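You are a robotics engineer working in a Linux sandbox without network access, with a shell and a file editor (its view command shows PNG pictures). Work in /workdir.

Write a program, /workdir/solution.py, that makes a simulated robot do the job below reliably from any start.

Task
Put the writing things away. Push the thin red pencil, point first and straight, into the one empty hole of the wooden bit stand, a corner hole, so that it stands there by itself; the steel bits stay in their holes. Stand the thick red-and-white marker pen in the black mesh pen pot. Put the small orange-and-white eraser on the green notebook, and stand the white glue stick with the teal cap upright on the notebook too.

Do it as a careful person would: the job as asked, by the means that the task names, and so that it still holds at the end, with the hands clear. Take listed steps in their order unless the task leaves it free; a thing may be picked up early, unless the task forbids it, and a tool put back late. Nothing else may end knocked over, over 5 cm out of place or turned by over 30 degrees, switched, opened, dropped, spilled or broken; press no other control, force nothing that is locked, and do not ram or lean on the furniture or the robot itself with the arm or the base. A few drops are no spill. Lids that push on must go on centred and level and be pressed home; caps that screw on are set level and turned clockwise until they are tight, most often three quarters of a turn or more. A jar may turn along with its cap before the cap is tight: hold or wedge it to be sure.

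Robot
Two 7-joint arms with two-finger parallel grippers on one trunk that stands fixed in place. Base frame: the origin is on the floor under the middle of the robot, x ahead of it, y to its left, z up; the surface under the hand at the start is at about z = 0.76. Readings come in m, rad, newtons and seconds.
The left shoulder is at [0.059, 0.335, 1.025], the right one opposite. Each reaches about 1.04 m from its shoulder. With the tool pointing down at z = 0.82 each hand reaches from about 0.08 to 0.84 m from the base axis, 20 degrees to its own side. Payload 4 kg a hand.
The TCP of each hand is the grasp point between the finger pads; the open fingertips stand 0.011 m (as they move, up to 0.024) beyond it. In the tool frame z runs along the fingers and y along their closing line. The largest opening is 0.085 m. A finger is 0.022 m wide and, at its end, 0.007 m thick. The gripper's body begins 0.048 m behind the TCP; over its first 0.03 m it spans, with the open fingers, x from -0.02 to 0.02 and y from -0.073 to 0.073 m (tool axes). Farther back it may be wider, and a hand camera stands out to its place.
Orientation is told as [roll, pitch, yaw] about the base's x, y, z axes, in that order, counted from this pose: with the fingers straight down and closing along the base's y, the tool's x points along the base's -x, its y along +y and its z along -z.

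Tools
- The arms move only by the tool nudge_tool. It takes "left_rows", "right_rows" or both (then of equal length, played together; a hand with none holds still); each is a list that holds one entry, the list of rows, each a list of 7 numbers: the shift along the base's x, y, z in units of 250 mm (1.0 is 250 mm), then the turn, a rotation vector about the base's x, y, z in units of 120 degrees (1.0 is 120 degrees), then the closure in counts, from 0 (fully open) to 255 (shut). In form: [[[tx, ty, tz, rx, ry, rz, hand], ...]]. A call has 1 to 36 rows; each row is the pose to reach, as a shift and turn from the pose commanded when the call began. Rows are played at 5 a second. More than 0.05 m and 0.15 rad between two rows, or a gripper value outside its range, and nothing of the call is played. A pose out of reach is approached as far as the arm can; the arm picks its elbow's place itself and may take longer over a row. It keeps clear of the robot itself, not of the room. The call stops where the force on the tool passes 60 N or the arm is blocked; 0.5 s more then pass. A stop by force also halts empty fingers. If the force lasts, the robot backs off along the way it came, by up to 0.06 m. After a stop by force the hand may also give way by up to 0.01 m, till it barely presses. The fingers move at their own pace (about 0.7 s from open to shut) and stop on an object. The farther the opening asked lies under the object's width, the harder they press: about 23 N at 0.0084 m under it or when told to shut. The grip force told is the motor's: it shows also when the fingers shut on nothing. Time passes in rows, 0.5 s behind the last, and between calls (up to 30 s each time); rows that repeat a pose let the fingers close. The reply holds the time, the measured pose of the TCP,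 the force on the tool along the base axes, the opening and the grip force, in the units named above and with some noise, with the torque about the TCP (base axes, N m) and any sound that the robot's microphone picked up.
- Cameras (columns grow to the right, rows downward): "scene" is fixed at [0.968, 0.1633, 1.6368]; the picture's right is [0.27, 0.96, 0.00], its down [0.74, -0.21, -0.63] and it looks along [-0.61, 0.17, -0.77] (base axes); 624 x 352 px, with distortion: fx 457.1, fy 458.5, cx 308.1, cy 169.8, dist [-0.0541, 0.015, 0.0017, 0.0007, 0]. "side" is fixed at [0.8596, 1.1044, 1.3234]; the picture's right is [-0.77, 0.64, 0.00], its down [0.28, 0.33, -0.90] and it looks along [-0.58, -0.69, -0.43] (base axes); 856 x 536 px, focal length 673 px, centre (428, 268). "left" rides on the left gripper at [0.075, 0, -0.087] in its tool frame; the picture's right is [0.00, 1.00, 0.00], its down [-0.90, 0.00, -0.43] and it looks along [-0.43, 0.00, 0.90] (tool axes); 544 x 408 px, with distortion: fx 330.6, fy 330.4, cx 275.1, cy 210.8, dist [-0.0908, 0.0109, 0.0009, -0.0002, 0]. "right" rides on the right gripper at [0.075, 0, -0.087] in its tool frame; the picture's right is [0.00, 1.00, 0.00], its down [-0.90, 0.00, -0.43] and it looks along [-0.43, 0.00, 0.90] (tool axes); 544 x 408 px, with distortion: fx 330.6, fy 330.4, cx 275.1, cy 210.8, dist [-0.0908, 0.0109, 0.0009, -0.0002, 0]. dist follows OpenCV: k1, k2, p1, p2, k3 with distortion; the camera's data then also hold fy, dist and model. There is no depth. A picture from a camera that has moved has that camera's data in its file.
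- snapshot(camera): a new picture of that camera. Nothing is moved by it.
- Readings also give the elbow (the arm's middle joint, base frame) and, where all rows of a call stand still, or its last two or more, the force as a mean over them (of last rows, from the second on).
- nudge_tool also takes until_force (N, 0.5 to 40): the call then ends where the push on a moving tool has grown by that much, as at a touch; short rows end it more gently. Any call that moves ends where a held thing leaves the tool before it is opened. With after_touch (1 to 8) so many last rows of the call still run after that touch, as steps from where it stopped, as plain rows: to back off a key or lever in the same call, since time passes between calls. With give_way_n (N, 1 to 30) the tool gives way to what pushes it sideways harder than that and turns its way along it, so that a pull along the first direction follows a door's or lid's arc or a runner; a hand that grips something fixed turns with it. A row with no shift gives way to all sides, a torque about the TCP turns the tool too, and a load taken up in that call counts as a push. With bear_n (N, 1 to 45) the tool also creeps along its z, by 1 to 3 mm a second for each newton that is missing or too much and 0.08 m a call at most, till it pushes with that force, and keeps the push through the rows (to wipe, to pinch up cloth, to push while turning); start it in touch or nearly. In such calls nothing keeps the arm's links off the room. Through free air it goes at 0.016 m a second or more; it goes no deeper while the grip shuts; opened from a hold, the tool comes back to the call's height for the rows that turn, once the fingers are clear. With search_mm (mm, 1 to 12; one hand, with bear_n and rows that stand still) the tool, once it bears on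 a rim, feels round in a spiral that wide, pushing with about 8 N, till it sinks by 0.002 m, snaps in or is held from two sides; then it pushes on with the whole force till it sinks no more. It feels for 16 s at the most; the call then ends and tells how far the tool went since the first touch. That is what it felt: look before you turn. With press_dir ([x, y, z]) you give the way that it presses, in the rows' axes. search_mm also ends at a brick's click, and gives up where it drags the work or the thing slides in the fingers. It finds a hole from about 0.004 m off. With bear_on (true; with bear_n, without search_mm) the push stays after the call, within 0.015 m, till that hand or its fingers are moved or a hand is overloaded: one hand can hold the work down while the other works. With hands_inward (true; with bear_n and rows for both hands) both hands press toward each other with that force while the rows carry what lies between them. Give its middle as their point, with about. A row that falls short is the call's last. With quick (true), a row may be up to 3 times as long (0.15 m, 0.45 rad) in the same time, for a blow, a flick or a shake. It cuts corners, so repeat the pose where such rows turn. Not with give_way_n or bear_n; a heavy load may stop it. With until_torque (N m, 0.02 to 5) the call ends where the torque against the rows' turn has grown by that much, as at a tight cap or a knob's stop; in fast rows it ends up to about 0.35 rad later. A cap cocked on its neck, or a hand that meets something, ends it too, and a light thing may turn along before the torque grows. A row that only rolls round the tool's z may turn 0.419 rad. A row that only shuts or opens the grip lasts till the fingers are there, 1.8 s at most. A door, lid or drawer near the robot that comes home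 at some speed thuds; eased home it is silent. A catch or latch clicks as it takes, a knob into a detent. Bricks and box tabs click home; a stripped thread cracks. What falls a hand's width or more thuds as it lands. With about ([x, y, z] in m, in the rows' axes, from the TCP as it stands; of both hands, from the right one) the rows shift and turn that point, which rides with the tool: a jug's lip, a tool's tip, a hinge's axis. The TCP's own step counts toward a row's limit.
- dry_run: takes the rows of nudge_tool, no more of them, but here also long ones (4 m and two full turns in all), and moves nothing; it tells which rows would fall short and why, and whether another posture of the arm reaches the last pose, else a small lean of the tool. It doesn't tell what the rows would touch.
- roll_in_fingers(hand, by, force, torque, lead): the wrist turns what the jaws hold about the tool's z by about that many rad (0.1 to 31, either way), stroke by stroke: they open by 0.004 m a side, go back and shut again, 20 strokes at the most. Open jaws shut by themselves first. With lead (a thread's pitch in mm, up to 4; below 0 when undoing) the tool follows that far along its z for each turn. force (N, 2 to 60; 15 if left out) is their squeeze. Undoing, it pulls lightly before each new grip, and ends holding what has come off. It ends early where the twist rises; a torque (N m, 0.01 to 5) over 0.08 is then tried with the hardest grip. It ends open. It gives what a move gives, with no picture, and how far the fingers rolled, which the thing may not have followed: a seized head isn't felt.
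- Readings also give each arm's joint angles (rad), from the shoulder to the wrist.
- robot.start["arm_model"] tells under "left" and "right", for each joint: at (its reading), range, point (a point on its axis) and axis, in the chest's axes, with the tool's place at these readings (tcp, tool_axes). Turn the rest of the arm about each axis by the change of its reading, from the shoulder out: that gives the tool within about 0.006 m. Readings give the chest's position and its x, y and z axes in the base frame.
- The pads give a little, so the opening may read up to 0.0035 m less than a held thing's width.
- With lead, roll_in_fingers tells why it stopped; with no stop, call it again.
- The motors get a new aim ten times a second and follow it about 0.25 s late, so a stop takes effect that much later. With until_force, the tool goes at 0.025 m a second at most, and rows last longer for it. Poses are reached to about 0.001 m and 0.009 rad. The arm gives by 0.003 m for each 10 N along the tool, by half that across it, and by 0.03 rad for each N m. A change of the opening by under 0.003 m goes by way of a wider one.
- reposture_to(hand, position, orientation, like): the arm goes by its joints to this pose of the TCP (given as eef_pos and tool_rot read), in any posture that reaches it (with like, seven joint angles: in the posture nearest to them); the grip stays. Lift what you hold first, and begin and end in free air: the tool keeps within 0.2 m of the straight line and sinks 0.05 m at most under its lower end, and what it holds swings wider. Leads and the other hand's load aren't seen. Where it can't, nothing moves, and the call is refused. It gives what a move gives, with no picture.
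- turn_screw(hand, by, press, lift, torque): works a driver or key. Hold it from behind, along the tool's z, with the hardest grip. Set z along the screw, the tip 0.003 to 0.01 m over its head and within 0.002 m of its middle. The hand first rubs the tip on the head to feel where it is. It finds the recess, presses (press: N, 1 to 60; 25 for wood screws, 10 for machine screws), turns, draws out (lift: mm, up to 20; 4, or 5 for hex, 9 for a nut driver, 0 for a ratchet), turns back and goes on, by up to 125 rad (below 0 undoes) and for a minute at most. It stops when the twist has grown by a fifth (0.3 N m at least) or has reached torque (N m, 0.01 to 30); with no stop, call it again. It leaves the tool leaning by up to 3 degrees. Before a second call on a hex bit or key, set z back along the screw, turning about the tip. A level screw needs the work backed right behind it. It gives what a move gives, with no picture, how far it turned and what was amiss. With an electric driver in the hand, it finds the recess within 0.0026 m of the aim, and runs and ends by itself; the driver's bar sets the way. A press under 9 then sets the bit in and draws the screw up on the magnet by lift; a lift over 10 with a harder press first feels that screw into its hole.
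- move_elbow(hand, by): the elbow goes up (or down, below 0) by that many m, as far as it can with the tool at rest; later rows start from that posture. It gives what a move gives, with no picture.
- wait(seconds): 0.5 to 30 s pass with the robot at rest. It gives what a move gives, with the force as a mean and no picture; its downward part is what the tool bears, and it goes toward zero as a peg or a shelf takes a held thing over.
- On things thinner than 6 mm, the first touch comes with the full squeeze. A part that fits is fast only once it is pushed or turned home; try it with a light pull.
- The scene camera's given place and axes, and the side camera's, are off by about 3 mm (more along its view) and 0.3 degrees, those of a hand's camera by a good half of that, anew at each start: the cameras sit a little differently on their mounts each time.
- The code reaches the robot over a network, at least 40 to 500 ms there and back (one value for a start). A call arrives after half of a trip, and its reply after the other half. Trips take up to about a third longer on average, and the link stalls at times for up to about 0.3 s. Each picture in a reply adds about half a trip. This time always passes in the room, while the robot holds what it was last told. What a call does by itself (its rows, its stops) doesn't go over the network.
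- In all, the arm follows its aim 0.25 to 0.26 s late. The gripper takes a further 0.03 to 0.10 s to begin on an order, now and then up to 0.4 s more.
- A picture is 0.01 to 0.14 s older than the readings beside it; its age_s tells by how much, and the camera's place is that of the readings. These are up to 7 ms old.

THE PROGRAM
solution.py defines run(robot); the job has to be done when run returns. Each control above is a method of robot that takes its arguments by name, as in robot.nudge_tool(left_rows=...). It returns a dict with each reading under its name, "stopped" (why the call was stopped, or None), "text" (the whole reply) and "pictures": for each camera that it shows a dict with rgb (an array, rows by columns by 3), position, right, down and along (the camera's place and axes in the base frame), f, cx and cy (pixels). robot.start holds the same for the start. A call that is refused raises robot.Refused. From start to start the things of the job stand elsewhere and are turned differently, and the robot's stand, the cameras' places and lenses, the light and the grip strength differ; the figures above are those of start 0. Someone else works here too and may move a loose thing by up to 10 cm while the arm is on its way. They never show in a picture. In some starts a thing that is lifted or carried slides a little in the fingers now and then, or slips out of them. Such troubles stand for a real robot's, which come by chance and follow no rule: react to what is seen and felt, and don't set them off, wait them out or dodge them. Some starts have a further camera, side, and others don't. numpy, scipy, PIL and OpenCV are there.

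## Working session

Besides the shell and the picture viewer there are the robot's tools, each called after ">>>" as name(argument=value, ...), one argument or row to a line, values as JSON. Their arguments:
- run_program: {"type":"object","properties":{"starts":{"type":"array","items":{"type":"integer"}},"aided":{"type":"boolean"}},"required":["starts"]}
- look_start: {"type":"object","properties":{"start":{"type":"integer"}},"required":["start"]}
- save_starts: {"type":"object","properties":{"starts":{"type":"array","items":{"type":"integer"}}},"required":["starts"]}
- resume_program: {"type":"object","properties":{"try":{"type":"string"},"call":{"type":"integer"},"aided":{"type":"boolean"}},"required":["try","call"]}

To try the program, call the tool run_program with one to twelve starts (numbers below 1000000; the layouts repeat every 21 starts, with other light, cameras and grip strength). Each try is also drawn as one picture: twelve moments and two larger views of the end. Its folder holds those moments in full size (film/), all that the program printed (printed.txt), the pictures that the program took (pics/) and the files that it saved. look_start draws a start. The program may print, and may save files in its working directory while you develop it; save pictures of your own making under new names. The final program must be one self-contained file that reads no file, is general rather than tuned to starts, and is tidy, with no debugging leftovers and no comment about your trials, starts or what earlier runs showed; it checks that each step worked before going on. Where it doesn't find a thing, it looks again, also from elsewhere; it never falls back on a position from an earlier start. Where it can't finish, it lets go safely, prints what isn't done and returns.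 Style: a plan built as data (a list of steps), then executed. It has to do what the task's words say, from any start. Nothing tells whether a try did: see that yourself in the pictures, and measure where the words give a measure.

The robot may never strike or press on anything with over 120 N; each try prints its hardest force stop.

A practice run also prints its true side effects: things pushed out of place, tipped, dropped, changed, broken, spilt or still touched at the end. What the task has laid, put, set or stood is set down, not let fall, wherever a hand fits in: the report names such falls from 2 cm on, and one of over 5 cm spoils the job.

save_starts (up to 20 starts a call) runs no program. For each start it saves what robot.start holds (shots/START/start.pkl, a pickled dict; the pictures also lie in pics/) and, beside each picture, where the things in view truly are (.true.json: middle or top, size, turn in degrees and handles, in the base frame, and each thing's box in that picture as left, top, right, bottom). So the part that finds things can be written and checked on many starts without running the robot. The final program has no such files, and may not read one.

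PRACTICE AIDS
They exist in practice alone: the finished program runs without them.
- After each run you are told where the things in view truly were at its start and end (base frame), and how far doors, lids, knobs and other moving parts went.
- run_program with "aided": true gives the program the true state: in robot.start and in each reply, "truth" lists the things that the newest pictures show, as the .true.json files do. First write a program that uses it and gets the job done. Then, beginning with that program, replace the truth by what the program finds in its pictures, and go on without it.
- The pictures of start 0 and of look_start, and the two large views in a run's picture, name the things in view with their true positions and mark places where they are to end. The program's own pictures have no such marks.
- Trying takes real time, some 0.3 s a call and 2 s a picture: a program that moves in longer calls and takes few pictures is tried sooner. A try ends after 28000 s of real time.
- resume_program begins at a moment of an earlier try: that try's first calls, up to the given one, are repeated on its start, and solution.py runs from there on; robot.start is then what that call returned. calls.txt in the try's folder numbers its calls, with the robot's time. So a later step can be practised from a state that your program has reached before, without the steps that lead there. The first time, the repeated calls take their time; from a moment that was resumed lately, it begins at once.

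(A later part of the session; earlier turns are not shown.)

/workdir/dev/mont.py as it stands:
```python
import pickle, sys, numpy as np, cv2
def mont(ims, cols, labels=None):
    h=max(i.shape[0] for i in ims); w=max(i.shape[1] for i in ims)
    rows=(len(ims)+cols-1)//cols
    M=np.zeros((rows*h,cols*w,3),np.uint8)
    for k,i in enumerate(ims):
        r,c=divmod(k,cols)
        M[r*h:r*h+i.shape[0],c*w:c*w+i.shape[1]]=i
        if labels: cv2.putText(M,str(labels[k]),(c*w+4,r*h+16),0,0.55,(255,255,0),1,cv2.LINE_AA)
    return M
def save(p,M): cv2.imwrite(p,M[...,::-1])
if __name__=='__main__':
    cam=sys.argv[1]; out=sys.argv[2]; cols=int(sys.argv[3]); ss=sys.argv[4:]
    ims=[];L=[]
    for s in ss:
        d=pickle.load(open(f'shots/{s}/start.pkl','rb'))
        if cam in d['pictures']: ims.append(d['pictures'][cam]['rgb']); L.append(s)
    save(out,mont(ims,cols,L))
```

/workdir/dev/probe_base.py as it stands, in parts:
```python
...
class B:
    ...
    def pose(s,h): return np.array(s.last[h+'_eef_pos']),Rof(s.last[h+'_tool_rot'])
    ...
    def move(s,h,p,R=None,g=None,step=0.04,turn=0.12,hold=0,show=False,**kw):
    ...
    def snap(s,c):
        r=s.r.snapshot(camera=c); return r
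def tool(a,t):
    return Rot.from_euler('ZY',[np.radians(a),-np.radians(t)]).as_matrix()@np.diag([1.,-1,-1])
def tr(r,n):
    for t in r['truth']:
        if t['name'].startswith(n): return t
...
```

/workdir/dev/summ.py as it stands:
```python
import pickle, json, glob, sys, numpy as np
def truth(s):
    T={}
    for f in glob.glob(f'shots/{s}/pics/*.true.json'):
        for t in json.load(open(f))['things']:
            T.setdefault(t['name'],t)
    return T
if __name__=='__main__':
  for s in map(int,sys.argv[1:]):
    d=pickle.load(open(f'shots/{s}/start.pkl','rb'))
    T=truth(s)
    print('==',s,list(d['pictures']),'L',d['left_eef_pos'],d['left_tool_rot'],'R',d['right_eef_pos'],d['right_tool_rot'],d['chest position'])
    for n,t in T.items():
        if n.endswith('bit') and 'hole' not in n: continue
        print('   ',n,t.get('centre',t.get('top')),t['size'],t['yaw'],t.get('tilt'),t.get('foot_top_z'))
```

View /workdir/view/m1.png

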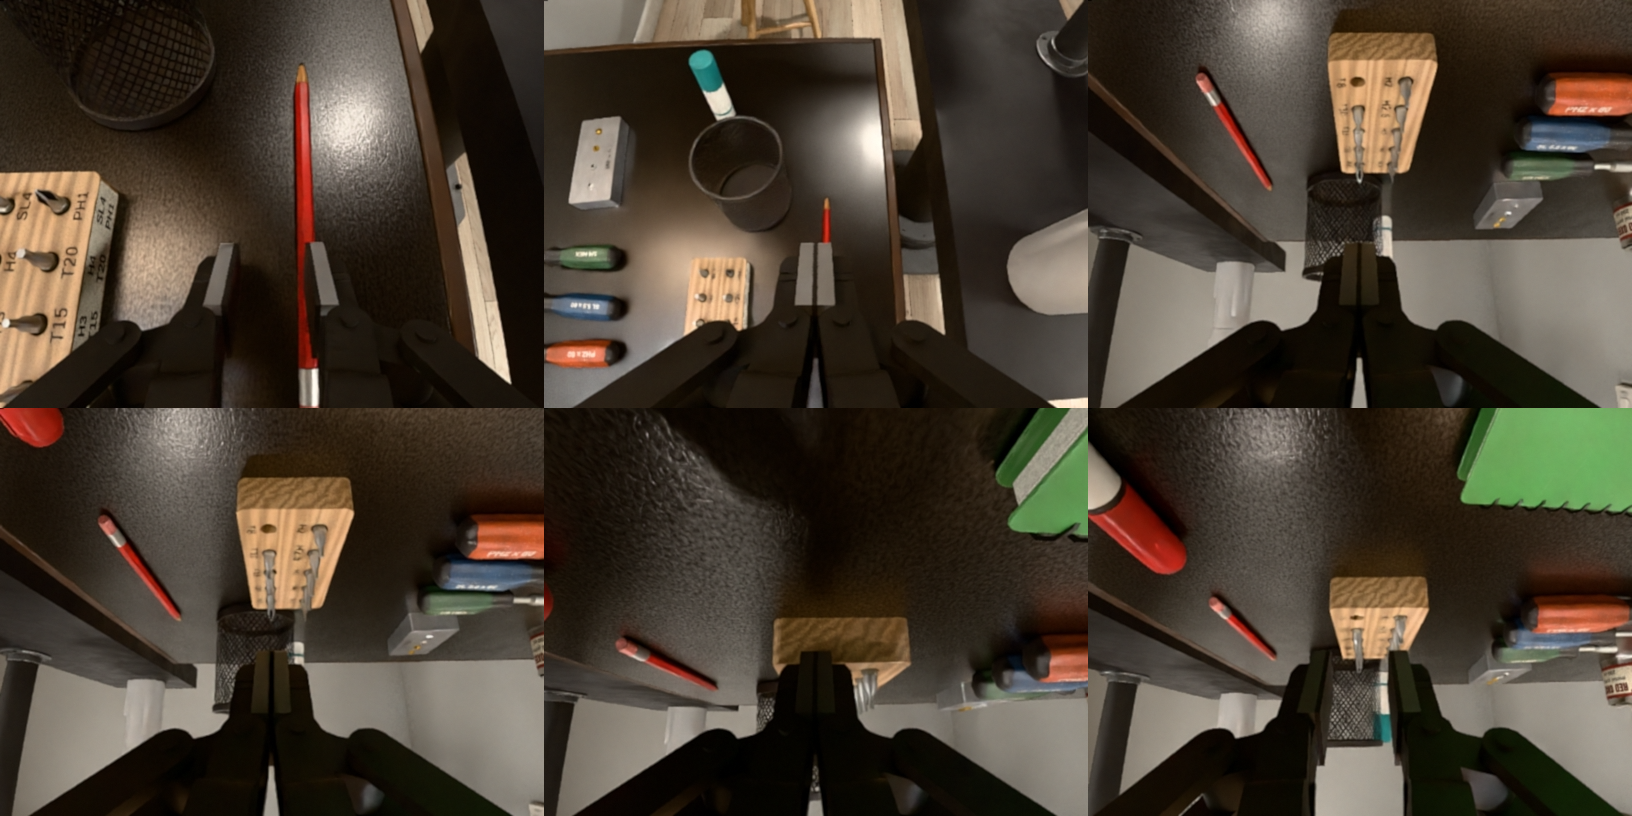

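```bash
cd /workdir; cat dev/probe_base.py > solution.py; cat >> solution.py <<'E'
def run(robot):
    b=B(robot); h='left'
    def rep(tag,cam='side'):
        r=b.snap(cam); t=tr(r,'pencil'); s=tr(r,'bit stand'); print('  ',tag,t and (t['centre'],t['yaw'],t['tilt'],t['foot_top_z']),s and s['centre']); return r
    b.move('right',[0.35,-0.3,1.13])
    H=np.array(tr(robot.start,'stand hole')['top'])
    corner=np.array([-0.011,0,0.0242])
    def aim(r):
        t=tr(r,'pencil'); P=np.array(t['centre']); a=t['yaw']; d=np.array([np.cos(np.radians(a)),np.sin(np.radians(a)),0])
        R=tool(a,45); tip=P+0.086*d; g=tip-0.1*d; g[2]=0.76
        return g-R@corner,R,tip,d
    p,R,tip,d=aim(robot.start)
    b.move(h,[0.45,0.4,1.0],tool(1,0),g=150,turn=0.145)
    b.move(h,p+[0,0,0.12],R)
    b.move(h,p+[0,0,0.02],hold=1); p,R,tip,d=aim(rep('near',h))
    b.move(h,p+[0,0,0.012],R,hold=1)
    b.move(h,p+[0,0,-0.004],until_force=3,step=0.003)
    b.move(h,b.cmd[h][0]+[0,0,0.001],g=255,hold=3)
    p,R=b.pose(h); tl=R.T@(tip-p); tl[1]=0; print('tip in tool',tl)
    b.move(h,p+[0,0,0.2])
    R2=tool(0,-45)
    b.move(h,H+[0,0,0.12]-R2@tl,tool(-90,-20),turn=0.145)
    b.move(h,H+[0,0,0.12]-R2@tl,R2,turn=0.145)
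    H=np.array(tr(rep('upright'),'stand hole')['top'])
    b.move(h,H+[0,0,0.016]-R2@tl,R2,hold=3); rep('over',h)
    for F in (3,6,12):
        b.move(h,b.cmd[h][0]+[0,0,-0.025],R2,until_force=F,step=0.003)
        b.last=robot.wait(seconds=0.5);p,R=b.pose(h); print('   tip',p+R@tl,b.last['left_force'],b.last['left_torque'],[k for k in b.last if 'sound' in k])
        rep(F,h)
    b.move(h,b.cmd[h][0],g=190,hold=3); rep('open',h)
    b.move(h,b.cmd[h][0]-0.06*R2[:,2],hold=3); rep('away',h)
E
cat > dev/last.sh <<'E'
#!/bin/bash
ls -d /workdir/runs/* | tail -${1:-1}
E
chmod +x dev/last.sh
```

```text
(no output)
```

>>> run_program(
  starts=[0,5],
  aided=true,
)

```text
start 0: the program ran to its end; ended at 39 s after 27 calls; force stops 0; side effects: none; picture: runs/007_start0/film.png
truly, at the start (base frame, m): pencil middle [0.32, 0.35, 0.764], turned -90.0 degrees; stand hole for the size eight star bit top [0.407, 0.428, 0.77], turned -90.0 degrees; marker pen middle [0.32, 0.55, 0.769], turned -90.0 degrees; pen pot middle [0.39, 0.243, 0.809], turned 107.0 degrees; eraser middle [0.33, 0.765, 0.766], turned -62.0 degrees; notebook middle [0.55, 0.592, 0.766], turned 88.0 degrees; glue stick middle [0.436, 0.132, 0.808], turned 0.0 degrees; two millimetre hex bit middle [0.433, 0.428, 0.783], turned 0.0 degrees; size ten star bit middle [0.407, 0.404, 0.783], turned 0.0 degrees; two and a half millimetre hex bit middle [0.433, 0.404, 0.783], turned 0.0 degrees; size fifteen star bit middle [0.407, 0.38, 0.783], turned 0.0 degrees; three millimetre hex bit middle [0.433, 0.38, 0.783], turned 0.0 degrees; size twenty star bit middle [0.407, 0.356, 0.783], turned 0.0 degrees; bit stand middle [0.42, 0.38, 0.769], turned -90.0 degrees; four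 millimetre hex bit middle [0.433, 0.356, 0.783], turned 0.0 degrees; small cross bit middle [0.407, 0.332, 0.783], turned 0.0 degrees
truly, at the end (base frame, m): pencil middle [0.408, 0.429, 0.856], turned -19.0 degrees; stand hole for the size eight star bit top [0.407, 0.428, 0.77], turned -90.0 degrees; marker pen middle [0.32, 0.55, 0.769], turned -90.0 degrees; pen pot middle [0.39, 0.243, 0.809], turned 107.0 degrees; eraser middle [0.33, 0.765, 0.766], turned -62.0 degrees; notebook middle [0.55, 0.592, 0.766], turned 88.0 degrees; glue stick middle [0.436, 0.132, 0.808], turned 0.0 degrees; two millimetre hex bit middle [0.433, 0.428, 0.783], turned 0.0 degrees; two and a half millimetre hex bit middle [0.433, 0.404, 0.783], turned 0.0 degrees; three millimetre hex bit middle [0.433, 0.38, 0.783], turned 0.0 degrees; size ten star bit middle [0.407, 0.404, 0.783], turned 0.0 degrees; size fifteen star bit middle [0.407, 0.38, 0.783], turned 0.0 degrees; four millimetre hex bit middle [0.433, 0.356, 0.783], turned 0.0 degrees; bit stand middle [0.42, 0.38, 0.769], turned -90.0 degrees; size twenty star bit middle [0.407, 0.356, 0.783], turned 0.0 degrees; narrow flat bit middle [0.433, 0.332, 0.783], turned 0.0 degrees
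3   0.         0.09233515]
move left 6 t 18.8 pos [0.2566, 0.4108, 0.9856] err [-0.4 -1.   0.5] F [0.0, 0.0, 1.0] T [0.04, -0.02, 0.01] w 0.0067 22.3 stop None []
move left 8 t 21.7 pos [0.4267, 0.4297, 1.0001] err [-1.   1.7  0.2] F [0.2, -0.3, 0.2] T [0.02, -0.03, 0.01] w 0.0067 22.8 stop None []
move left 12 t 25.5 pos [0.4276, 0.4279, 1.001] err [-0.1 -0.1  1.1] F [-0.2, -1.0, 0.3] T [0.0, 0.0, -0.01] w 0.0067 22.3 stop None []
   upright ([0.407, 0.428, 0.977], 54.0, 90, [0.891, 1.063]) [0.42, 0.38, 0.769]
move left 6 t 27.4 pos [0.4278, 0.4304, 0.8952] err [ 0.1  2.4 -0.7] F [0.7, 0.4, -0.8] T [0.0, 0.01, 0.01] w 0.0067 22.3 stop None []
   over ([0.407, 0.431, 0.871], 54.0, 90, [0.785, 0.957]) [0.42, 0.38, 0.769]
move left 9 t 29.7 pos [0.4282, 0.4278, 0.8796] err [ 0.5 -0.2  8.7] F [0.3, 0.1, 0.2] T [0.02, 0.02, 0.02] w 0.0067 22.9 stop stopped in row 8 (left hand): the force on the tool changed by as much as was asked; the commanded pose now lies on the row's line, as far along as the tool got []
   tip [0.40762717 0.42816096 0.76971685] [-0.5, 0.2, 0.1] [-0.01, 0.0, 0.01] []
   3 ([0.407, 0.428, 0.856], 49.0, 90, [0.77, 0.942]) [0.42, 0.38, 0.769]
move left 9 t 32.1 pos [0.4282, 0.4279, 0.8796] err [ 0.   0.1 25. ] F [0.1, 0.1, 1.1] T [0.03, 0.04, 0.0] w 0.0067 23.1 stop stopped in row 3 (left hand): the force on the tool changed by as much as was asked; the commanded pose now lies on the row's line, as far along as the tool got []
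   tip [0.40762717 0.42836096 0.76971685] [0.7, 0.1, 0.2] [-0.03, 0.03, -0.01] []
   6 ([0.407, 0.428, 0.856], 32.0, 90, [0.77, 0.942]) [0.42, 0.38, 0.769]
move left 9 t 34.6 pos [0.4282, 0.4281, 0.8796] err [ 0.   0.2 25. ] F [0.6, 1.0, 0.6] T [0.05, 0.05, 0.02] w 0.0066 22.6 stop stopped in row 4 (left hand): the force on the tool changed by as much as was asked; the commanded pose now lies on the row's line, as far along as the tool got []
   tip [0.40761738 0.42921761 0.76993708] [-0.6, -0.3, 0.7] [-0.05, 0.04, 0.0] []
   12 ([0.408, 0.429, 0.856], -18.0, 89, [0.77, 0.942]) [0.42, 0.38, 0.769]
move left 4 t 37.4 pos [0.4283, 0.4287, 0.879] err [ 0.1  0.6 -0.6] F [-0.5, -0.5, 0.0] T [0.03, -0.03, 0.0] w 0.0222 0.0 stop None []
   open ([0.408, 0.429, 0.856], -19.0, 90, [0.77, 0.942]) [0.42, 0.38, 0.769]
move left 5 t 39.1 pos [0.4696, 0.4307, 0.9214] err [-1.   2.6 -0.6] F [0.3, -0.2, -0.1] T [-0.01, 0.01, -0.01] w 0.0222 0.1 stop None []
   away ([0.408, 0.429, 0.856], -19.0, 90, [0.77, 0.942]) [0.42, 0.38, 0.769]

start 5: the program ran to its end; ended at 38 s after 27 calls; force stops 0; side effects: none; picture: runs/007_start5/film.png
truly, at the start (base frame, m): pencil middle [0.37, 0.4, 0.764], turned -90.0 degrees; stand hole for the size eight star bit top [0.457, 0.478, 0.77], turned -90.0 degrees; marker pen middle [0.37, 0.6, 0.769], turned -90.0 degrees; pen pot middle [0.458, 0.158, 0.809], turned 9.0 degrees; eraser middle [0.438, 0.936, 0.766], turned -68.0 degrees; notebook middle [0.543, 0.717, 0.766], turned -9.0 degrees; glue stick middle [0.3, 0.142, 0.808], turned 18.0 degrees; size ten star bit middle [0.457, 0.454, 0.783], turned 0.0 degrees; size fifteen star bit middle [0.457, 0.43, 0.783], turned 0.0 degrees; size twenty star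 bit middle [0.457, 0.406, 0.783], turned 0.0 degrees; small cross bit middle [0.457, 0.382, 0.783], turned 0.0 degrees; two and a half millimetre hex bit middle [0.483, 0.454, 0.783], turned 0.0 degrees; two millimetre hex bit middle [0.483, 0.478, 0.783], turned 0.0 degrees; three millimetre hex bit middle [0.483, 0.43, 0.783], turned 0.0 degrees; four millimetre hex bit middle [0.483, 0.406, 0.783], turned 0.0 degrees; bit stand middle [0.47, 0.43, 0.769], turned -90.0 degrees
truly, at the end (base frame, m): pencil middle [0.365, 0.508, 0.764], turned -34.0 degrees; stand hole for the size eight star bit top [0.457, 0.478, 0.77], turned -90.0 degrees; marker pen middle [0.37, 0.6, 0.769], turned -90.0 degrees; pen pot middle [0.458, 0.158, 0.809], turned 9.0 degrees; eraser middle [0.438, 0.936, 0.766], turned -68.0 degrees; notebook middle [0.543, 0.717, 0.766], turned -9.0 degrees; glue stick middle [0.3, 0.142, 0.808], turned 18.0 degrees; two millimetre hex bit middle [0.483, 0.478, 0.783], turned 0.0 degrees; two and a half millimetre hex bit middle [0.483, 0.454, 0.783], turned 0.0 degrees; three millimetre hex bit middle [0.483, 0.43, 0.783], turned 0.0 degrees; size ten star bit middle [0.457, 0.454, 0.783], turned 0.0 degrees; size fifteen star bit middle [0.457, 0.43, 0.783], turned 0.0 degrees; four millimetre hex bit middle [0.483, 0.406, 0.783], turned 0.0 degrees; bit stand middle [0.47, 0.43, 0.769], turned -90.0 degrees; size twenty star bit middle [0.457, 0.406, 0.783], turned 0.0 degrees; narrow flat bit middle [0.483, 0.382, 0.783], turned 0.0 degrees
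 0.09238395]
move left 6 t 19.5 pos [0.3169, 0.4499, 0.9839] err [ 1.3 -0.6 -1.5] F [1.3, 0.5, -0.7] T [-0.03, -0.01, -0.04] w 0.0065 20.3 stop None []
move left 8 t 21.7 pos [0.4793, 0.478, 1.0009] err [1.3 0.  1.3] F [0.6, 1.9, 0.1] T [-0.08, 0.02, 0.01] w 0.0065 20.9 stop None []
move left 12 t 25.0 pos [0.478, 0.4771, 1.0003] err [-0.  -0.9  0.7] F [0.7, -0.2, -0.9] T [0.02, -0.02, 0.02] w 0.0065 19.6 stop None []
   upright ([0.459, 0.48, 0.975], -50.0, 87, [0.889, 1.061]) [0.47, 0.43, 0.769]
move left 6 t 26.9 pos [0.4784, 0.4783, 0.8955] err [ 0.4  0.3 -0.1] F [-0.9, 0.8, -0.8] T [-0.02, 0.01, -0.01] w 0.0065 20.7 stop None []
   over ([0.459, 0.481, 0.87], -47.0, 87, [0.784, 0.956]) [0.47, 0.43, 0.769]
move left 9 t 28.4 pos [0.4782, 0.4784, 0.8899] err [ 0.2  0.4 19.3] F [0.4, -0.2, -0.3] T [0.0, -0.02, 0.02] w 0.0065 20.4 stop stopped in row 4 (left hand): the force on the tool changed by as much as was asked; the commanded pose now lies on the row's line, as far along as the tool got []
   tip [0.46193056 0.47776024 0.77947298] [-0.2, -0.2, 0.4] [-0.02, 0.01, -0.01] []
   3 ([0.459, 0.481, 0.865], -48.0, 87, [0.779, 0.951]) [0.47, 0.43, 0.769]
move left 9 t 30.7 pos [0.4788, 0.478, 0.8899] err [ 0.6 -0.4 25. ] F [0.4, 0.1, 1.1] T [-0.05, 0.07, 0.02] w 0.0065 20.6 stop stopped in row 3 (left hand): the force on the tool changed by as much as was asked; the commanded pose now lies on the row's line, as far along as the tool got []
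   tip [0.46186766 0.47658029 0.77956058] [-0.2, -1.0, 0.7] [-0.02, -0.02, 0.01] []
   6 ([0.459, 0.48, 0.865], -46.0, 87, [0.779, 0.951]) [0.47, 0.43, 0.769]
move left 9 t 33.3 pos [0.4791, 0.4785, 0.8893] err [ 0.3  0.5 24.4] F [0.7, 0.3, -0.7] T [-0.01, 0.02, 0.0] w 0.007 20.7 stop stopped in row 5 (left hand): the force on the tool changed by as much as was asked; the commanded pose now lies on the row's line, as far along as the tool got []
   tip [0.45979492 0.47856156 0.77917816] [0.1, -0.1, -0.2] [0.0, -0.01, -0.01] []
   12 ([0.459, 0.48, 0.866], -42.0, 87, [0.78, 0.952]) [0.47, 0.43, 0.769]
move left 4 t 36.0 pos [0.4792, 0.4786, 0.8891] err [ 0.1  0.1 -0.2] F [1.1, 1.0, -0.6] T [0.02, 0.02, 0.02] w 0.0221 0.0 stop None []
   open ([0.365, 0.508, 0.764], -34.0, 86, [0.76, 0.768]) [0.47, 0.43, 0.769]
move left 5 t 37.5 pos [0.5102, 0.4787, 0.9205] err [-11.3   0.2 -11.2] F [-1.1, 0.2, 0.4] T [0.0, 0.02, 0.03] w 0.0221 0.0 stop None []
   away ([0.365, 0.508, 0.764], -34.0, 86, [0.76, 0.768]) [0.47, 0.43, 0.769]
```

```bash
cd /workdir; for R in $(dev/last.sh 2); do stat -c '%y' $R/printed.txt; grep -v '^move' $R/printed.txt | cut -c1-170; done; R=$(dev/last.sh 2 | head -1); python3 - <<E
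import sys,glob,cv2; sys.path.insert(0,'dev')
from mont import *
f=sorted(glob.glob('$R/pics/*left.png'))[1:]
save('view/m1.png',mont([cv2.imread(x)[...,::-1] for x in f[1:7]],3))
E
```

```text
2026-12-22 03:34:24.293494546 +0000
   near ([0.257, 0.388, 0.764], -92.0, 45, [0.758, 0.769]) [0.42, 0.38, 0.769]
tip in tool [0.063023   0.         0.09233515]
   upright ([0.407, 0.428, 0.977], 54.0, 90, [0.891, 1.063]) [0.42, 0.38, 0.769]
   over ([0.407, 0.431, 0.871], 54.0, 90, [0.785, 0.957]) [0.42, 0.38, 0.769]
   tip [0.40762717 0.42816096 0.76971685] [-0.5, 0.2, 0.1] [-0.01, 0.0, 0.01] []
   3 ([0.407, 0.428, 0.856], 49.0, 90, [0.77, 0.942]) [0.42, 0.38, 0.769]
   tip [0.40762717 0.42836096 0.76971685] [0.7, 0.1, 0.2] [-0.03, 0.03, -0.01] []
   6 ([0.407, 0.428, 0.856], 32.0, 90, [0.77, 0.942]) [0.42, 0.38, 0.769]
   tip [0.40761738 0.42921761 0.76993708] [-0.6, -0.3, 0.7] [-0.05, 0.04, 0.0] []
   12 ([0.408, 0.429, 0.856], -18.0, 89, [0.77, 0.942]) [0.42, 0.38, 0.769]
   open ([0.408, 0.429, 0.856], -19.0, 90, [0.77, 0.942]) [0.42, 0.38, 0.769]
   away ([0.408, 0.429, 0.856], -19.0, 90, [0.77, 0.942]) [0.42, 0.38, 0.769]
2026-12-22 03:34:21.101494411 +0000
   near ([0.314, 0.427, 0.764], -95.0, 18, [0.759, 0.769]) [0.47, 0.43, 0.769]
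tip in tool [0.06264643 0.         0.09238395]
   upright ([0.459, 0.48, 0.975], -50.0, 87, [0.889, 1.061]) [0.47, 0.43, 0.769]
   over ([0.459, 0.481, 0.87], -47.0, 87, [0.784, 0.956]) [0.47, 0.43, 0.769]
   tip [0.46193056 0.47776024 0.77947298] [-0.2, -0.2, 0.4] [-0.02, 0.01, -0.01] []
   3 ([0.459, 0.481, 0.865], -48.0, 87, [0.779, 0.951]) [0.47, 0.43, 0.769]
   tip [0.46186766 0.47658029 0.77956058] [-0.2, -1.0, 0.7] [-0.02, -0.02, 0.01] []
   6 ([0.459, 0.48, 0.865], -46.0, 87, [0.779, 0.951]) [0.47, 0.43, 0.769]
   tip [0.45979492 0.47856156 0.77917816] [0.1, -0.1, -0.2] [0.0, -0.01, -0.01] []
   12 ([0.459, 0.48, 0.866], -42.0, 87, [0.78, 0.952]) [0.47, 0.43, 0.769]
   open ([0.365, 0.508, 0.764], -34.0, 86, [0.76, 0.768]) [0.47, 0.43, 0.769]
   away ([0.365, 0.508, 0.764], -34.0, 86, [0.76, 0.768]) [0.47, 0.43, 0.769]
```

View /workdir/view/m1.png

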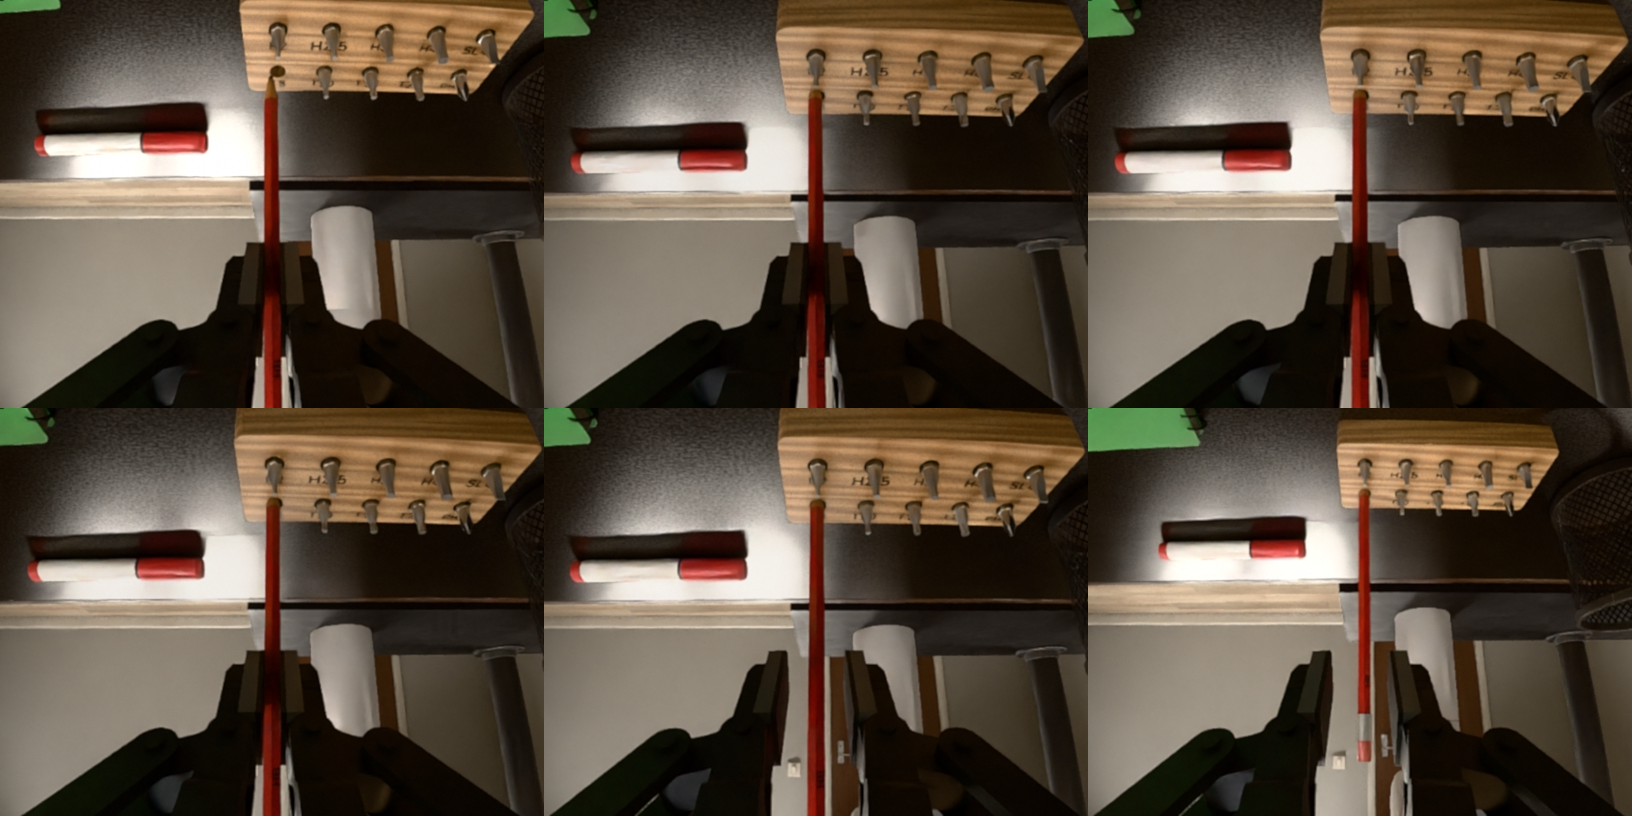

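```bash
cd /workdir; cat runs/007_start0/calls.txt | tr '\n' ';'; cat dev/probe_base.py > solution.py; cat >> solution.py <<'E'
def run(robot):
    b=B(robot); h='left'; b.g[h]=255
    def rep(tag,cam='side'):
        r=b.snap(cam); t=tr(r,'pencil'); s=tr(r,'bit stand'); print('  ',tag,t and (t['centre'],t['yaw'],t['tilt'],t['foot_top_z']),s and s['centre']); return r
    tl=np.array([0.063023,0,0.09233515]); H=np.array([0.407,0.428,0.77]); R2=tool(0,-45)
    def tip():
        p,R=b.pose(h); return np.round((p+R@tl-H)*1000,1)
    def above(off):
        b.move(h,b.cmd[h][0]+[0,0,0.014-tip()[2]/1000],R2,step=0.01)
        b.move(h,H+[off[0]/1000,off[1]/1000,0.013]-R2@tl,R2,hold=1)
        print('  above',off,tip())
    for off in ((0,1.5),(0,-2.5),(2.5,0),(-3.2,0),(0,3.5)):
        above(off)
        b.move(h,b.cmd[h][0]+[0,0,-0.016],R2,until_force=4,step=0.002)
        print('  touch',off,tip(),b.last['left_force'],[b.last[k] for k in b.last if 'sound' in k or 'hear' in k])
    rep('x')
    above((3,3.5))
    b.move(h,b.cmd[h][0]+[0,0,-0.016],R2,until_force=3,step=0.002); print('  touch',tip())
    b.move(h,b.cmd[h][0],R2,hold=2,bear_n=6,search_mm=6,press_dir=[0,0,-1],show=True); print('  search',tip())
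    rep('searched',h)
    b.move(h,b.cmd[h][0],g=190,hold=3)
    b.move(h,b.cmd[h][0]+[0,0.012,0],step=0.003); rep('pushed sideways',h)
    b.move(h,b.cmd[h][0]+[0,-0.012,0],step=0.003); rep('back',h)
E
```

```text
1 2.3 s nudge_tool;2 7.3 s nudge_tool;3 10.9 s nudge_tool;4 12.3 s nudge_tool;5 12.4 s snapshot;6 13.6 s nudge_tool;7 15.5 s nudge_tool;8 16.9 s nudge_tool;9 18.8 s nudge_tool;10 21.7 s nudge_tool;11 25.5 s nudge_tool;12 25.5 s snapshot;13 27.4 s nudge_tool;14 27.5 s snapshot;15 29.7 s nudge_tool;16 30.8 s wait;17 30.9 s snapshot;18 32.1 s nudge_tool;19 33.1 s wait;20 33.2 s snapshot;21 34.6 s nudge_tool;22 35.7 s wait;23 35.8 s snapshot;24 37.4 s nudge_tool;25 37.5 s snapshot;26 39.1 s nudge_tool;27 39.1 s snapshot;
```

>>> resume_program(
  try="runs/007_start0",
  call=13,
  aided=true,
)

```text
start 0: the program ran to its end; ended at 73 s after 26 calls; force stops 0; side effects: pencil is still touched; picture: runs/008_start0/film.png
truly, at the start (base frame, m): pencil middle [0.32, 0.35, 0.764], turned -90.0 degrees; stand hole for the size eight star bit top [0.407, 0.428, 0.77], turned -90.0 degrees; marker pen middle [0.32, 0.55, 0.769], turned -90.0 degrees; pen pot middle [0.39, 0.243, 0.809], turned 107.0 degrees; eraser middle [0.33, 0.765, 0.766], turned -62.0 degrees; notebook middle [0.55, 0.592, 0.766], turned 88.0 degrees; glue stick middle [0.436, 0.132, 0.808], turned 0.0 degrees; two millimetre hex bit middle [0.433, 0.428, 0.783], turned 0.0 degrees; size ten star bit middle [0.407, 0.404, 0.783], turned 0.0 degrees; two and a half millimetre hex bit middle [0.433, 0.404, 0.783], turned 0.0 degrees; size fifteen star bit middle [0.407, 0.38, 0.783], turned 0.0 degrees; three millimetre hex bit middle [0.433, 0.38,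 0.783], turned 0.0 degrees; size twenty star bit middle [0.407, 0.356, 0.783], turned 0.0 degrees; bit stand middle [0.42, 0.38, 0.769], turned -90.0 degrees; four millimetre hex bit middle [0.433, 0.356, 0.783], turned 0.0 degrees; small cross bit middle [0.407, 0.332, 0.783], turned 0.0 degrees
truly, at the end (base frame, m): pencil middle [0.437, 0.428, 0.861], turned 172.0 degrees; stand hole for the size eight star bit top [0.408, 0.428, 0.77], turned -90.0 degrees; marker pen middle [0.32, 0.55, 0.769], turned -90.0 degrees; pen pot middle [0.39, 0.243, 0.809], turned 107.0 degrees; eraser middle [0.33, 0.765, 0.766], turned -62.0 degrees; notebook middle [0.55, 0.592, 0.766], turned 88.0 degrees; glue stick middle [0.436, 0.132, 0.808], turned 0.0 degrees; two millimetre hex bit middle [0.434, 0.428, 0.783], turned 0.0 degrees; two and a half millimetre hex bit middle [0.434, 0.404, 0.783], turned 0.0 degrees; size ten star bit middle [0.408, 0.404, 0.783], turned 0.0 degrees; three millimetre hex bit middle [0.433, 0.38, 0.783], turned 0.0 degrees; size fifteen star bit middle [0.407, 0.38, 0.783], turned 0.0 degrees; bit stand middle [0.42, 0.38, 0.769], turned -90.0 degrees; four millimetre hex bit middle [0.433, 0.356, 0.783], turned 0.0 degrees; size twenty star bit middle [0.407, 0.356, 0.783], turned 0.0 degrees; narrow flat bit middle [0.433, 0.332, 0.783], turned 0.0 degrees
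 as the tool got []
  touch (0, 3.5) [0.2 4.2 8.3] [-0.1, 1.0, 0.3] []
   x ([0.407, 0.432, 0.865], 120.0, 90, [0.779, 0.951]) [0.42, 0.38, 0.769]
move left 1 t 47.1 pos [0.4278, 0.4321, 0.8945] err [0.  0.1 0.6] F [-0.5, 1.0, 0.7] T [0.0, 0.03, 0.0] w 0.0065 22.8 stop None []
move left 2 t 48.1 pos [0.431, 0.4314, 0.8931] err [ 0.3 -0.1  0.2] F [0.2, 0.5, 0.2] T [-0.03, -0.01, 0.0] w 0.0065 22.4 stop None []
  above (3, 3.5) [ 3.3  3.4 13.2]
move left 9 t 49.8 pos [0.4304, 0.4311, 0.8883] err [-0.3 -0.4 11.4] F [0.4, 0.0, 0.6] T [0.04, 0.06, -0.03] w 0.0065 22.3 stop stopped in row 5 (left hand): the force on the tool changed by as much as was asked; the commanded pose now lies on the row's line, as far along as the tool got []
  touch [2.7 3.1 8.4]
time_s: 66.9
left_eef_pos: [0.4368, 0.4299, 0.8862]
left_tool_rot: [-0.003, -0.787, -3.138]
left_force: [1.0, 0.5, 4.6]
left_mean force: [-0.02, -0.07, 5.8]
left_torque: [0.04, 0.05, -0.02]
left_width: 0.0069
left_finger_force: 22.5
left_joint angles: [-0.12, 0.935, 0.096, 1.204, 0.073, 1.775, 0.194]
left_elbow: [0.396, 0.3728, 1.2735]
right_eef_pos: [0.3518, -0.2997, 1.1295]
right_tool_rot: [0.0, 0.0, 0.0]
right_force: [-0.2, -1.4, 0.5]
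right_mean force: [0.02, 0.01, 0.01]
right_torque: [-0.01, -0.03, 0.01]
right_width: 0.0851
right_finger_force: 0.1
right_joint angles: [0.447, -0.063, 0.323, 1.649, 0.019, 1.552, 3.016]
right_elbow: [0.0371, -0.3447, 1.4465]
left joints allow a turn about the tool's z of: [3.491, -4.014]
the left tool went since the first touch: [0.006, -0.0012, -0.0019]
chest position: [0.0, -0.0002, 1.0245]
chest axes: [[1.0, 0.0, 0.0001], [0.0, 1.0, 0.0001], [-0.0001, -0.0001, 1.0]]
move left 3 t 66.9 pos [0.4368, 0.4299, 0.8862] err [ 6.4 -1.2 -2.1] F [1.0, 0.5, 4.6] T [0.04, 0.05, -0.02] w 0.0069 22.5 stop None []
  search [8.9 2.1 6.4]
   searched ([0.415, 0.43, 0.865], 161.0, 94, [0.779, 0.951]) [0.42, 0.38, 0.769]
move left 4 t 69.1 pos [0.4367, 0.4299, 0.8863] err [-0.1  0.   0.1] F [-0.4, 0.1, -0.4] T [-0.03, -0.01, 0.01] w 0.0221 0.1 stop None []
move left 5 t 70.7 pos [0.4357, 0.4417, 0.8838] err [-1.1 -0.2 -2.4] F [0.2, -1.0, 0.2] T [0.02, -0.01, 0.0] w 0.0221 0.1 stop None []
   pushed sideways ([0.437, 0.434, 0.861], -174.0, 106, [0.778, 0.945]) [0.42, 0.38, 0.769]
move left 5 t 73.1 pos [0.4363, 0.4301, 0.8845] err [-0.5  0.2 -1.7] F [0.8, 0.5, 1.0] T [0.03, -0.02, -0.01] w 0.0221 0.1 stop None []
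   back ([0.437, 0.428, 0.861], 172.0, 108, [0.778, 0.944]) [0.42, 0.38, 0.769]
```

```bash
cd /workdir; R=$(dev/last.sh); grep -vE '^(move|right_|chest)' $R/printed.txt | cut -c1-300
```

```text
  above (0, 1.5) [ 0.3  0.9 13.7]
  touch (0, 1.5) [ 0.7  0.2 -0.6] [-0.5, 0.6, 2.6] []
  above (0, -2.5) [ 0.1 -2.9 12.1]
  touch (0, -2.5) [-0.5 -3.9  8.5] [-0.6, 0.0, 1.3] []
  above (2.5, 0) [ 2.3  0.4 13.7]
  touch (2.5, 0) [ 1.8  0.2 -0.5] [0.2, 0.3, -0.1] []
  above (-3.2, 0) [-2.3  1.1 12.9]
  touch (-3.2, 0) [-2.4 -0.   8.3] [0.3, 0.1, 0.0] []
  above (0, 3.5) [-0.1  3.2 13.6]
  touch (0, 3.5) [0.2 4.2 8.3] [-0.1, 1.0, 0.3] []
   x ([0.407, 0.432, 0.865], 120.0, 90, [0.779, 0.951]) [0.42, 0.38, 0.769]
  above (3, 3.5) [ 3.3  3.4 13.2]
  touch [2.7 3.1 8.4]
time_s: 66.9
left_eef_pos: [0.4368, 0.4299, 0.8862]
left_tool_rot: [-0.003, -0.787, -3.138]
left_force: [1.0, 0.5, 4.6]
left_mean force: [-0.02, -0.07, 5.8]
left_torque: [0.04, 0.05, -0.02]
left_width: 0.0069
left_finger_force: 22.5
left_joint angles: [-0.12, 0.935, 0.096, 1.204, 0.073, 1.775, 0.194]
left_elbow: [0.396, 0.3728, 1.2735]
left joints allow a turn about the tool's z of: [3.491, -4.014]
the left tool went since the first touch: [0.006, -0.0012, -0.0019]
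  search [8.9 2.1 6.4]
   searched ([0.415, 0.43, 0.865], 161.0, 94, [0.779, 0.951]) [0.42, 0.38, 0.769]
   pushed sideways ([0.437, 0.434, 0.861], -174.0, 106, [0.778, 0.945]) [0.42, 0.38, 0.769]
   back ([0.437, 0.428, 0.861], 172.0, 108, [0.778, 0.944]) [0.42, 0.38, 0.769]
```

```bash
cd /workdir; cat > dev/colstat.py <<'E'
import sys; sys.path.insert(0,'dev')
from summ import *
import cv2
def proj(c,P):
    d=np.asarray(P)-c['position']; z=d@c['along']; x=d@c['right']/z; y=d@c['down']/z
    k=c.get('dist',np.zeros(5)); r=x*x+y*y; s=1+k[0]*r+k[1]*r*r
    return np.stack([c['cx']+c['f']*(x*s+2*k[2]*x*y+k[3]*(r+2*x*x)),c['cy']+c.get('fy',c['f'])*(y*s+k[2]*(r+2*y*y)+2*k[3]*x*y)],-1)
parts={'pencil':('pencil',[0,0,0.002]),'mcap':('marker',[0.045,0,0.004]),'mbody':('marker',[-0.04,0,0.004]),'er+':('eraser',[0.022,0,0.006]),'er-':('eraser',[-0.022,0,0.006]),
'note':('notebook',[0.02,0.0,0.006]),'teal':('glue',[0,0,0.038]),'gbody':('glue',[0,0,-0.02]),'wood':('bit stand',[0.012,0,0.01])}
if __name__=='__main__':
  S={k:[] for k in parts}
  for s in range(40):
    d=pickle.load(open(f'shots/{s}/start.pkl','rb'))
    for cam,c in d['pictures'].items():
        T={t['name']:t for t in json.load(open(f'shots/{s}/pics/000_{cam}.true.json'))['things']}
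        for k,(n,o) in parts.items():
            t=[T[x] for x in T if x.startswith(n)]
            if not t: continue
            t=t[0]; a=np.radians(t['yaw']); R=np.array([[np.cos(a),-np.sin(a),0],[np.sin(a),np.cos(a),0],[0,0,1]])
            u,v=np.round(proj(c,t['centre']+R@o)).astype(int)
            if 1<=u<c['rgb'].shape[1]-1 and 1<=v<c['rgb'].shape[0]-1:
                p=c['rgb'][v-1:v+2,u-1:u+2].reshape(-1,3).astype(float)
                q=p[np.argmax(p[:,0]-p[:,1])] if k=='pencil' else np.median(p,0)
                S[k].append((cam in('left','right'),*q))
  for k,v in S.items():
    v=np.array(v)
    for hand in (1,0):
        w=v[v[:,0]==hand,1:]; hsv=cv2.cvtColor((w/255).astype(np.float32)[None],cv2.COLOR_RGB2HSV)[0]; hsv[:,0]=(hsv[:,0]+60)%360-60
        f=lambda x,n=2:' '.join(f'{y:.{n}f}' for y in np.percentile(x,[3,15,50,85,97]))
        print(f'{k:6s}',hand,len(w),'H',f(hsv[:,0],0),'| S',f(hsv[:,1]),'| V',f(hsv[:,2]))
E
python3 dev/colstat.py; python3 - <<'E'
import sys; sys.path.insert(0,'dev')
from summ import *
for s in range(0,40,3):
    d=pickle.load(open(f'shots/{s}/start.pkl','rb'))
    print(s,[(k,c['rgb'].shape[:2],c['f'],c['cx'],c['cy'],c.get('model'),list(c.get('dist',[])[:2])) for k,c in d['pictures'].items() if k in('left','scene')],np.round(d['pictures']['scene']['position'],2))
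E
```

```text
pencil 1 71 H -0 2 5 8 9 | S 0.61 0.68 0.78 0.85 0.88 | V 0.44 0.54 0.66 0.78 0.83
pencil 0 80 H 3 5 6 8 11 | S 0.45 0.65 0.72 0.85 0.91 | V 0.28 0.43 0.57 0.67 0.80
mcap   1 66 H -1 1 3 6 36 | S 0.29 0.58 0.69 0.79 0.83 | V 0.22 0.65 0.77 0.87 0.95
mcap   0 80 H 1 3 5 6 8 | S 0.58 0.69 0.80 0.86 0.89 | V 0.52 0.59 0.69 0.80 0.88
mbody  1 66 H 16 26 37 51 84 | S 0.03 0.05 0.11 0.17 0.31 | V 0.12 0.78 0.92 1.00 1.00
mbody  0 80 H 20 25 35 52 85 | S 0.02 0.08 0.11 0.17 0.21 | V 0.59 0.76 0.89 0.97 1.00
er+    1 48 H 26 32 39 49 62 | S 0.05 0.09 0.16 0.74 0.93 | V 0.05 0.09 0.91 0.99 1.00
er+    0 80 H 22 31 39 48 66 | S 0.02 0.08 0.13 0.20 0.50 | V 0.56 0.82 0.92 1.00 1.00
er-    1 47 H 20 22 24 33 45 | S 0.49 0.60 0.73 0.86 0.95 | V 0.05 0.09 0.90 0.98 1.00
er-    0 80 H 18 19 24 27 29 | S 0.50 0.59 0.76 0.90 0.98 | V 0.33 0.75 0.88 0.97 1.00
note   1 66 H 34 50 109 116 121 | S 0.33 0.36 0.41 0.48 0.80 | V 0.05 0.16 0.57 0.66 0.71
note   0 80 H 102 106 110 116 123 | S 0.35 0.40 0.46 0.51 0.54 | V 0.43 0.48 0.55 0.63 0.69
teal   1 57 H 131 171 174 178 180 | S 0.38 0.48 0.57 0.63 0.72 | V 0.29 0.41 0.49 0.59 0.66
teal   0 80 H 170 172 175 178 181 | S 0.50 0.61 0.77 0.87 0.95 | V 0.22 0.26 0.35 0.45 0.56
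gbody  1 65 H 27 34 50 172 179 | S 0.05 0.08 0.18 0.59 0.86 | V 0.14 0.26 0.53 0.76 0.90
gbody  0 80 H 30 33 45 78 138 | S 0.04 0.08 0.15 0.22 0.37 | V 0.23 0.41 0.59 0.74 0.83
wood   1 35 H 27 29 31 34 37 | S 0.22 0.33 0.40 0.46 0.52 | V 0.15 0.65 0.78 0.87 0.98
wood   0 42 H 28 30 31 34 35 | S 0.34 0.37 0.42 0.47 0.50 | V 0.47 0.55 0.66 0.74 0.85
0 [('scene', (352, 624), 457.1, 308.1, 169.8, 'radial', [np.float64(-0.0541), np.float64(0.015)]), ('left', (408, 544), 330.6, 275.1, 210.8, 'radial', [np.float64(-0.0908), np.float64(0.0109)])] [0.97 0.16 1.64]
3 [('scene', (352, 624), 440.7, 308.1, 169.8, 'radial', [np.float64(-0.0541), np.float64(0.015)]), ('left', (408, 544), 330.6, 275.1, 210.8, 'radial', [np.float64(-0.0908), np.float64(0.0109)])] [ 0.74 -0.77  1.74]
6 [('scene', (352, 624), 457.1, 308.1, 169.8, 'radial', [np.float64(-0.0541), np.float64(0.015)]), ('left', (408, 544), 330.6, 275.1, 210.8, 'radial', [np.float64(-0.0908), np.float64(0.0109)])] [ 0.88 -0.12  1.67]
9 [('scene', (352, 624), 398.7, 308.1, 169.8, 'radial', [np.float64(-0.0541), np.float64(0.015)]), ('left', (408, 544), 330.6, 275.1, 210.8, 'radial', [np.float64(-0.0908), np.float64(0.0109)])] [0.94 0.7  2.06]
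12 [('scene', (352, 624), 457.1, 308.1, 169.8, 'radial', [np.float64(-0.0541), np.float64(0.015)]), ('left', (408, 544), 330.6, 275.1, 210.8, 'radial', [np.float64(-0.0908), np.float64(0.0109)])] [ 0.82 -0.31  1.54]
15 [('scene', (352, 624), 371.7, 308.1, 169.8, 'radial', [np.float64(-0.0541), np.float64(0.015)]), ('left', (408, 544), 330.6, 275.1, 210.8, 'radial', [np.float64(-0.0908), np.float64(0.0109)])] [ 1.06 -0.37  1.65]
18 [('scene', (352, 624), 285.0, 308.1, 169.8, 'radial', [np.float64(-0.0541), np.float64(0.015)]), ('left', (408, 544), 330.6, 275.1, 210.8, 'radial', [np.float64(-0.0908), np.float64(0.0109)])] [0.51 0.71 1.56]
21 [('scene', (352, 624), 457.1, 308.1, 169.8, 'radial', [np.float64(-0.0541), np.float64(0.015)]), ('left', (408, 544), 330.6, 275.1, 210.8, 'radial', [np.float64(-0.0908), np.float64(0.0109)])] [ 0.74 -0.23  1.51]
24 [('scene', (352, 624), 457.1, 308.1, 169.8, 'radial', [np.float64(-0.0541), np.float64(0.015)]), ('left', (408, 544), 330.6, 275.1, 210.8, 'radial', [np.float64(-0.0908), np.float64(0.0109)])] [ 0.51 -0.81  1.7 ]
27 [('scene', (352, 624), 303.6, 308.1, 169.8, 'radial', [np.float64(-0.0541), np.float64(0.015)]), ('left', (408, 544), 330.6, 275.1, 210.8, 'radial', [np.float64(-0.0908), np.float64(0.0109)])] [0.43 1.27 1.48]
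30 [('scene', (352, 624), 457.1, 308.1, 169.8, 'radial', [np.float64(-0.0541), np.float64(0.015)]), ('left', (408, 544), 330.6, 275.1, 210.8, 'radial', [np.float64(-0.0908), np.float64(0.0109)])] [ 0.26 -0.73  1.53]
33 [('scene', (352, 624), 391.5, 308.1, 169.8, 'radial', [np.float64(-0.0541), np.float64(0.015)]), ('left', (408, 544), 330.6, 275.1, 210.8, 'radial', [np.float64(-0.0908), np.float64(0.0109)])] [0.4  1.34 1.52]
36 [('scene', (352, 624), 375.5, 308.1, 169.8, 'radial', [np.float64(-0.0541), np.float64(0.015)]), ('left', (408, 544), 330.6, 275.1, 210.8, 'radial', [np.float64(-0.0908), np.float64(0.0109)])] [ 0.92 -0.47  1.67]
39 [('scene', (352, 624), 401.6, 308.1, 169.8, 'radial', [np.float64(-0.0541), np.float64(0.015)]), ('left', (408, 544), 330.6, 275.1, 210.8, 'radial', [np.float64(-0.0908), np.float64(0.0109)])] [1.13 0.33 1.66]
```

>>> save_starts(
  starts=[40,41,42,43,44,45,46,47,48,49,50,51,52,53,54,55,56,57,58,59],
)

```text
shots/40: start.pkl, pics/000_scene.true.json, pics/000_right.true.json, pics/000_left.true.json, pics/000_side.true.json
shots/41: start.pkl, pics/000_scene.true.json, pics/000_right.true.json, pics/000_left.true.json, pics/000_side.true.json
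shots/42: start.pkl, pics/000_scene.true.json, pics/000_right.true.json, pics/000_left.true.json, pics/000_side.true.json
shots/43: start.pkl, pics/000_scene.true.json, pics/000_right.true.json, pics/000_left.true.json, pics/000_side.true.json
shots/44: start.pkl, pics/000_scene.true.json, pics/000_right.true.json, pics/000_left.true.json, pics/000_side.true.json
shots/45: start.pkl, pics/000_scene.true.json, pics/000_right.true.json, pics/000_left.true.json, pics/000_side.true.json
shots/46: start.pkl, pics/000_scene.true.json, pics/000_right.true.json, pics/000_left.true.json, pics/000_side.true.json
shots/47: start.pkl, pics/000_scene.true.json, pics/000_right.true.json, pics/000_left.true.json, pics/000_side.true.json
shots/48: start.pkl, pics/000_scene.true.json, pics/000_right.true.json, pics/000_left.true.json, pics/000_side.true.json
shots/49: start.pkl, pics/000_scene.true.json, pics/000_right.true.json, pics/000_left.true.json, pics/000_side.true.json
shots/50: start.pkl, pics/000_scene.true.json, pics/000_right.true.json, pics/000_left.true.json, pics/000_side.true.json
shots/51: start.pkl, pics/000_scene.true.json, pics/000_right.true.json, pics/000_left.true.json, pics/000_side.true.json
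shots/52: start.pkl, pics/000_scene.true.json, pics/000_right.true.json, pics/000_left.true.json, pics/000_side.true.json
shots/53: start.pkl, pics/000_scene.true.json, pics/000_right.true.json, pics/000_left.true.json, pics/000_side.true.json
shots/54: start.pkl, pics/000_scene.true.json, pics/000_right.true.json, pics/000_left.true.json, pics/000_side.true.json
shots/55: start.pkl, pics/000_scene.true.json, pics/000_right.true.json, pics/000_left.true.json, pics/000_side.true.json
shots/56: start.pkl, pics/000_scene.true.json, pics/000_right.true.json, pics/000_left.true.json, pics/000_side.true.json
shots/57: start.pkl, pics/000_scene.true.json, pics/000_right.true.json, pics/000_left.true.json, pics/000_side.true.json
shots/58: start.pkl, pics/000_scene.true.json, pics/000_right.true.json, pics/000_left.true.json, pics/000_side.true.json
shots/59: start.pkl, pics/000_scene.true.json, pics/000_right.true.json, pics/000_left.true.json, pics/000_side.true.json
```

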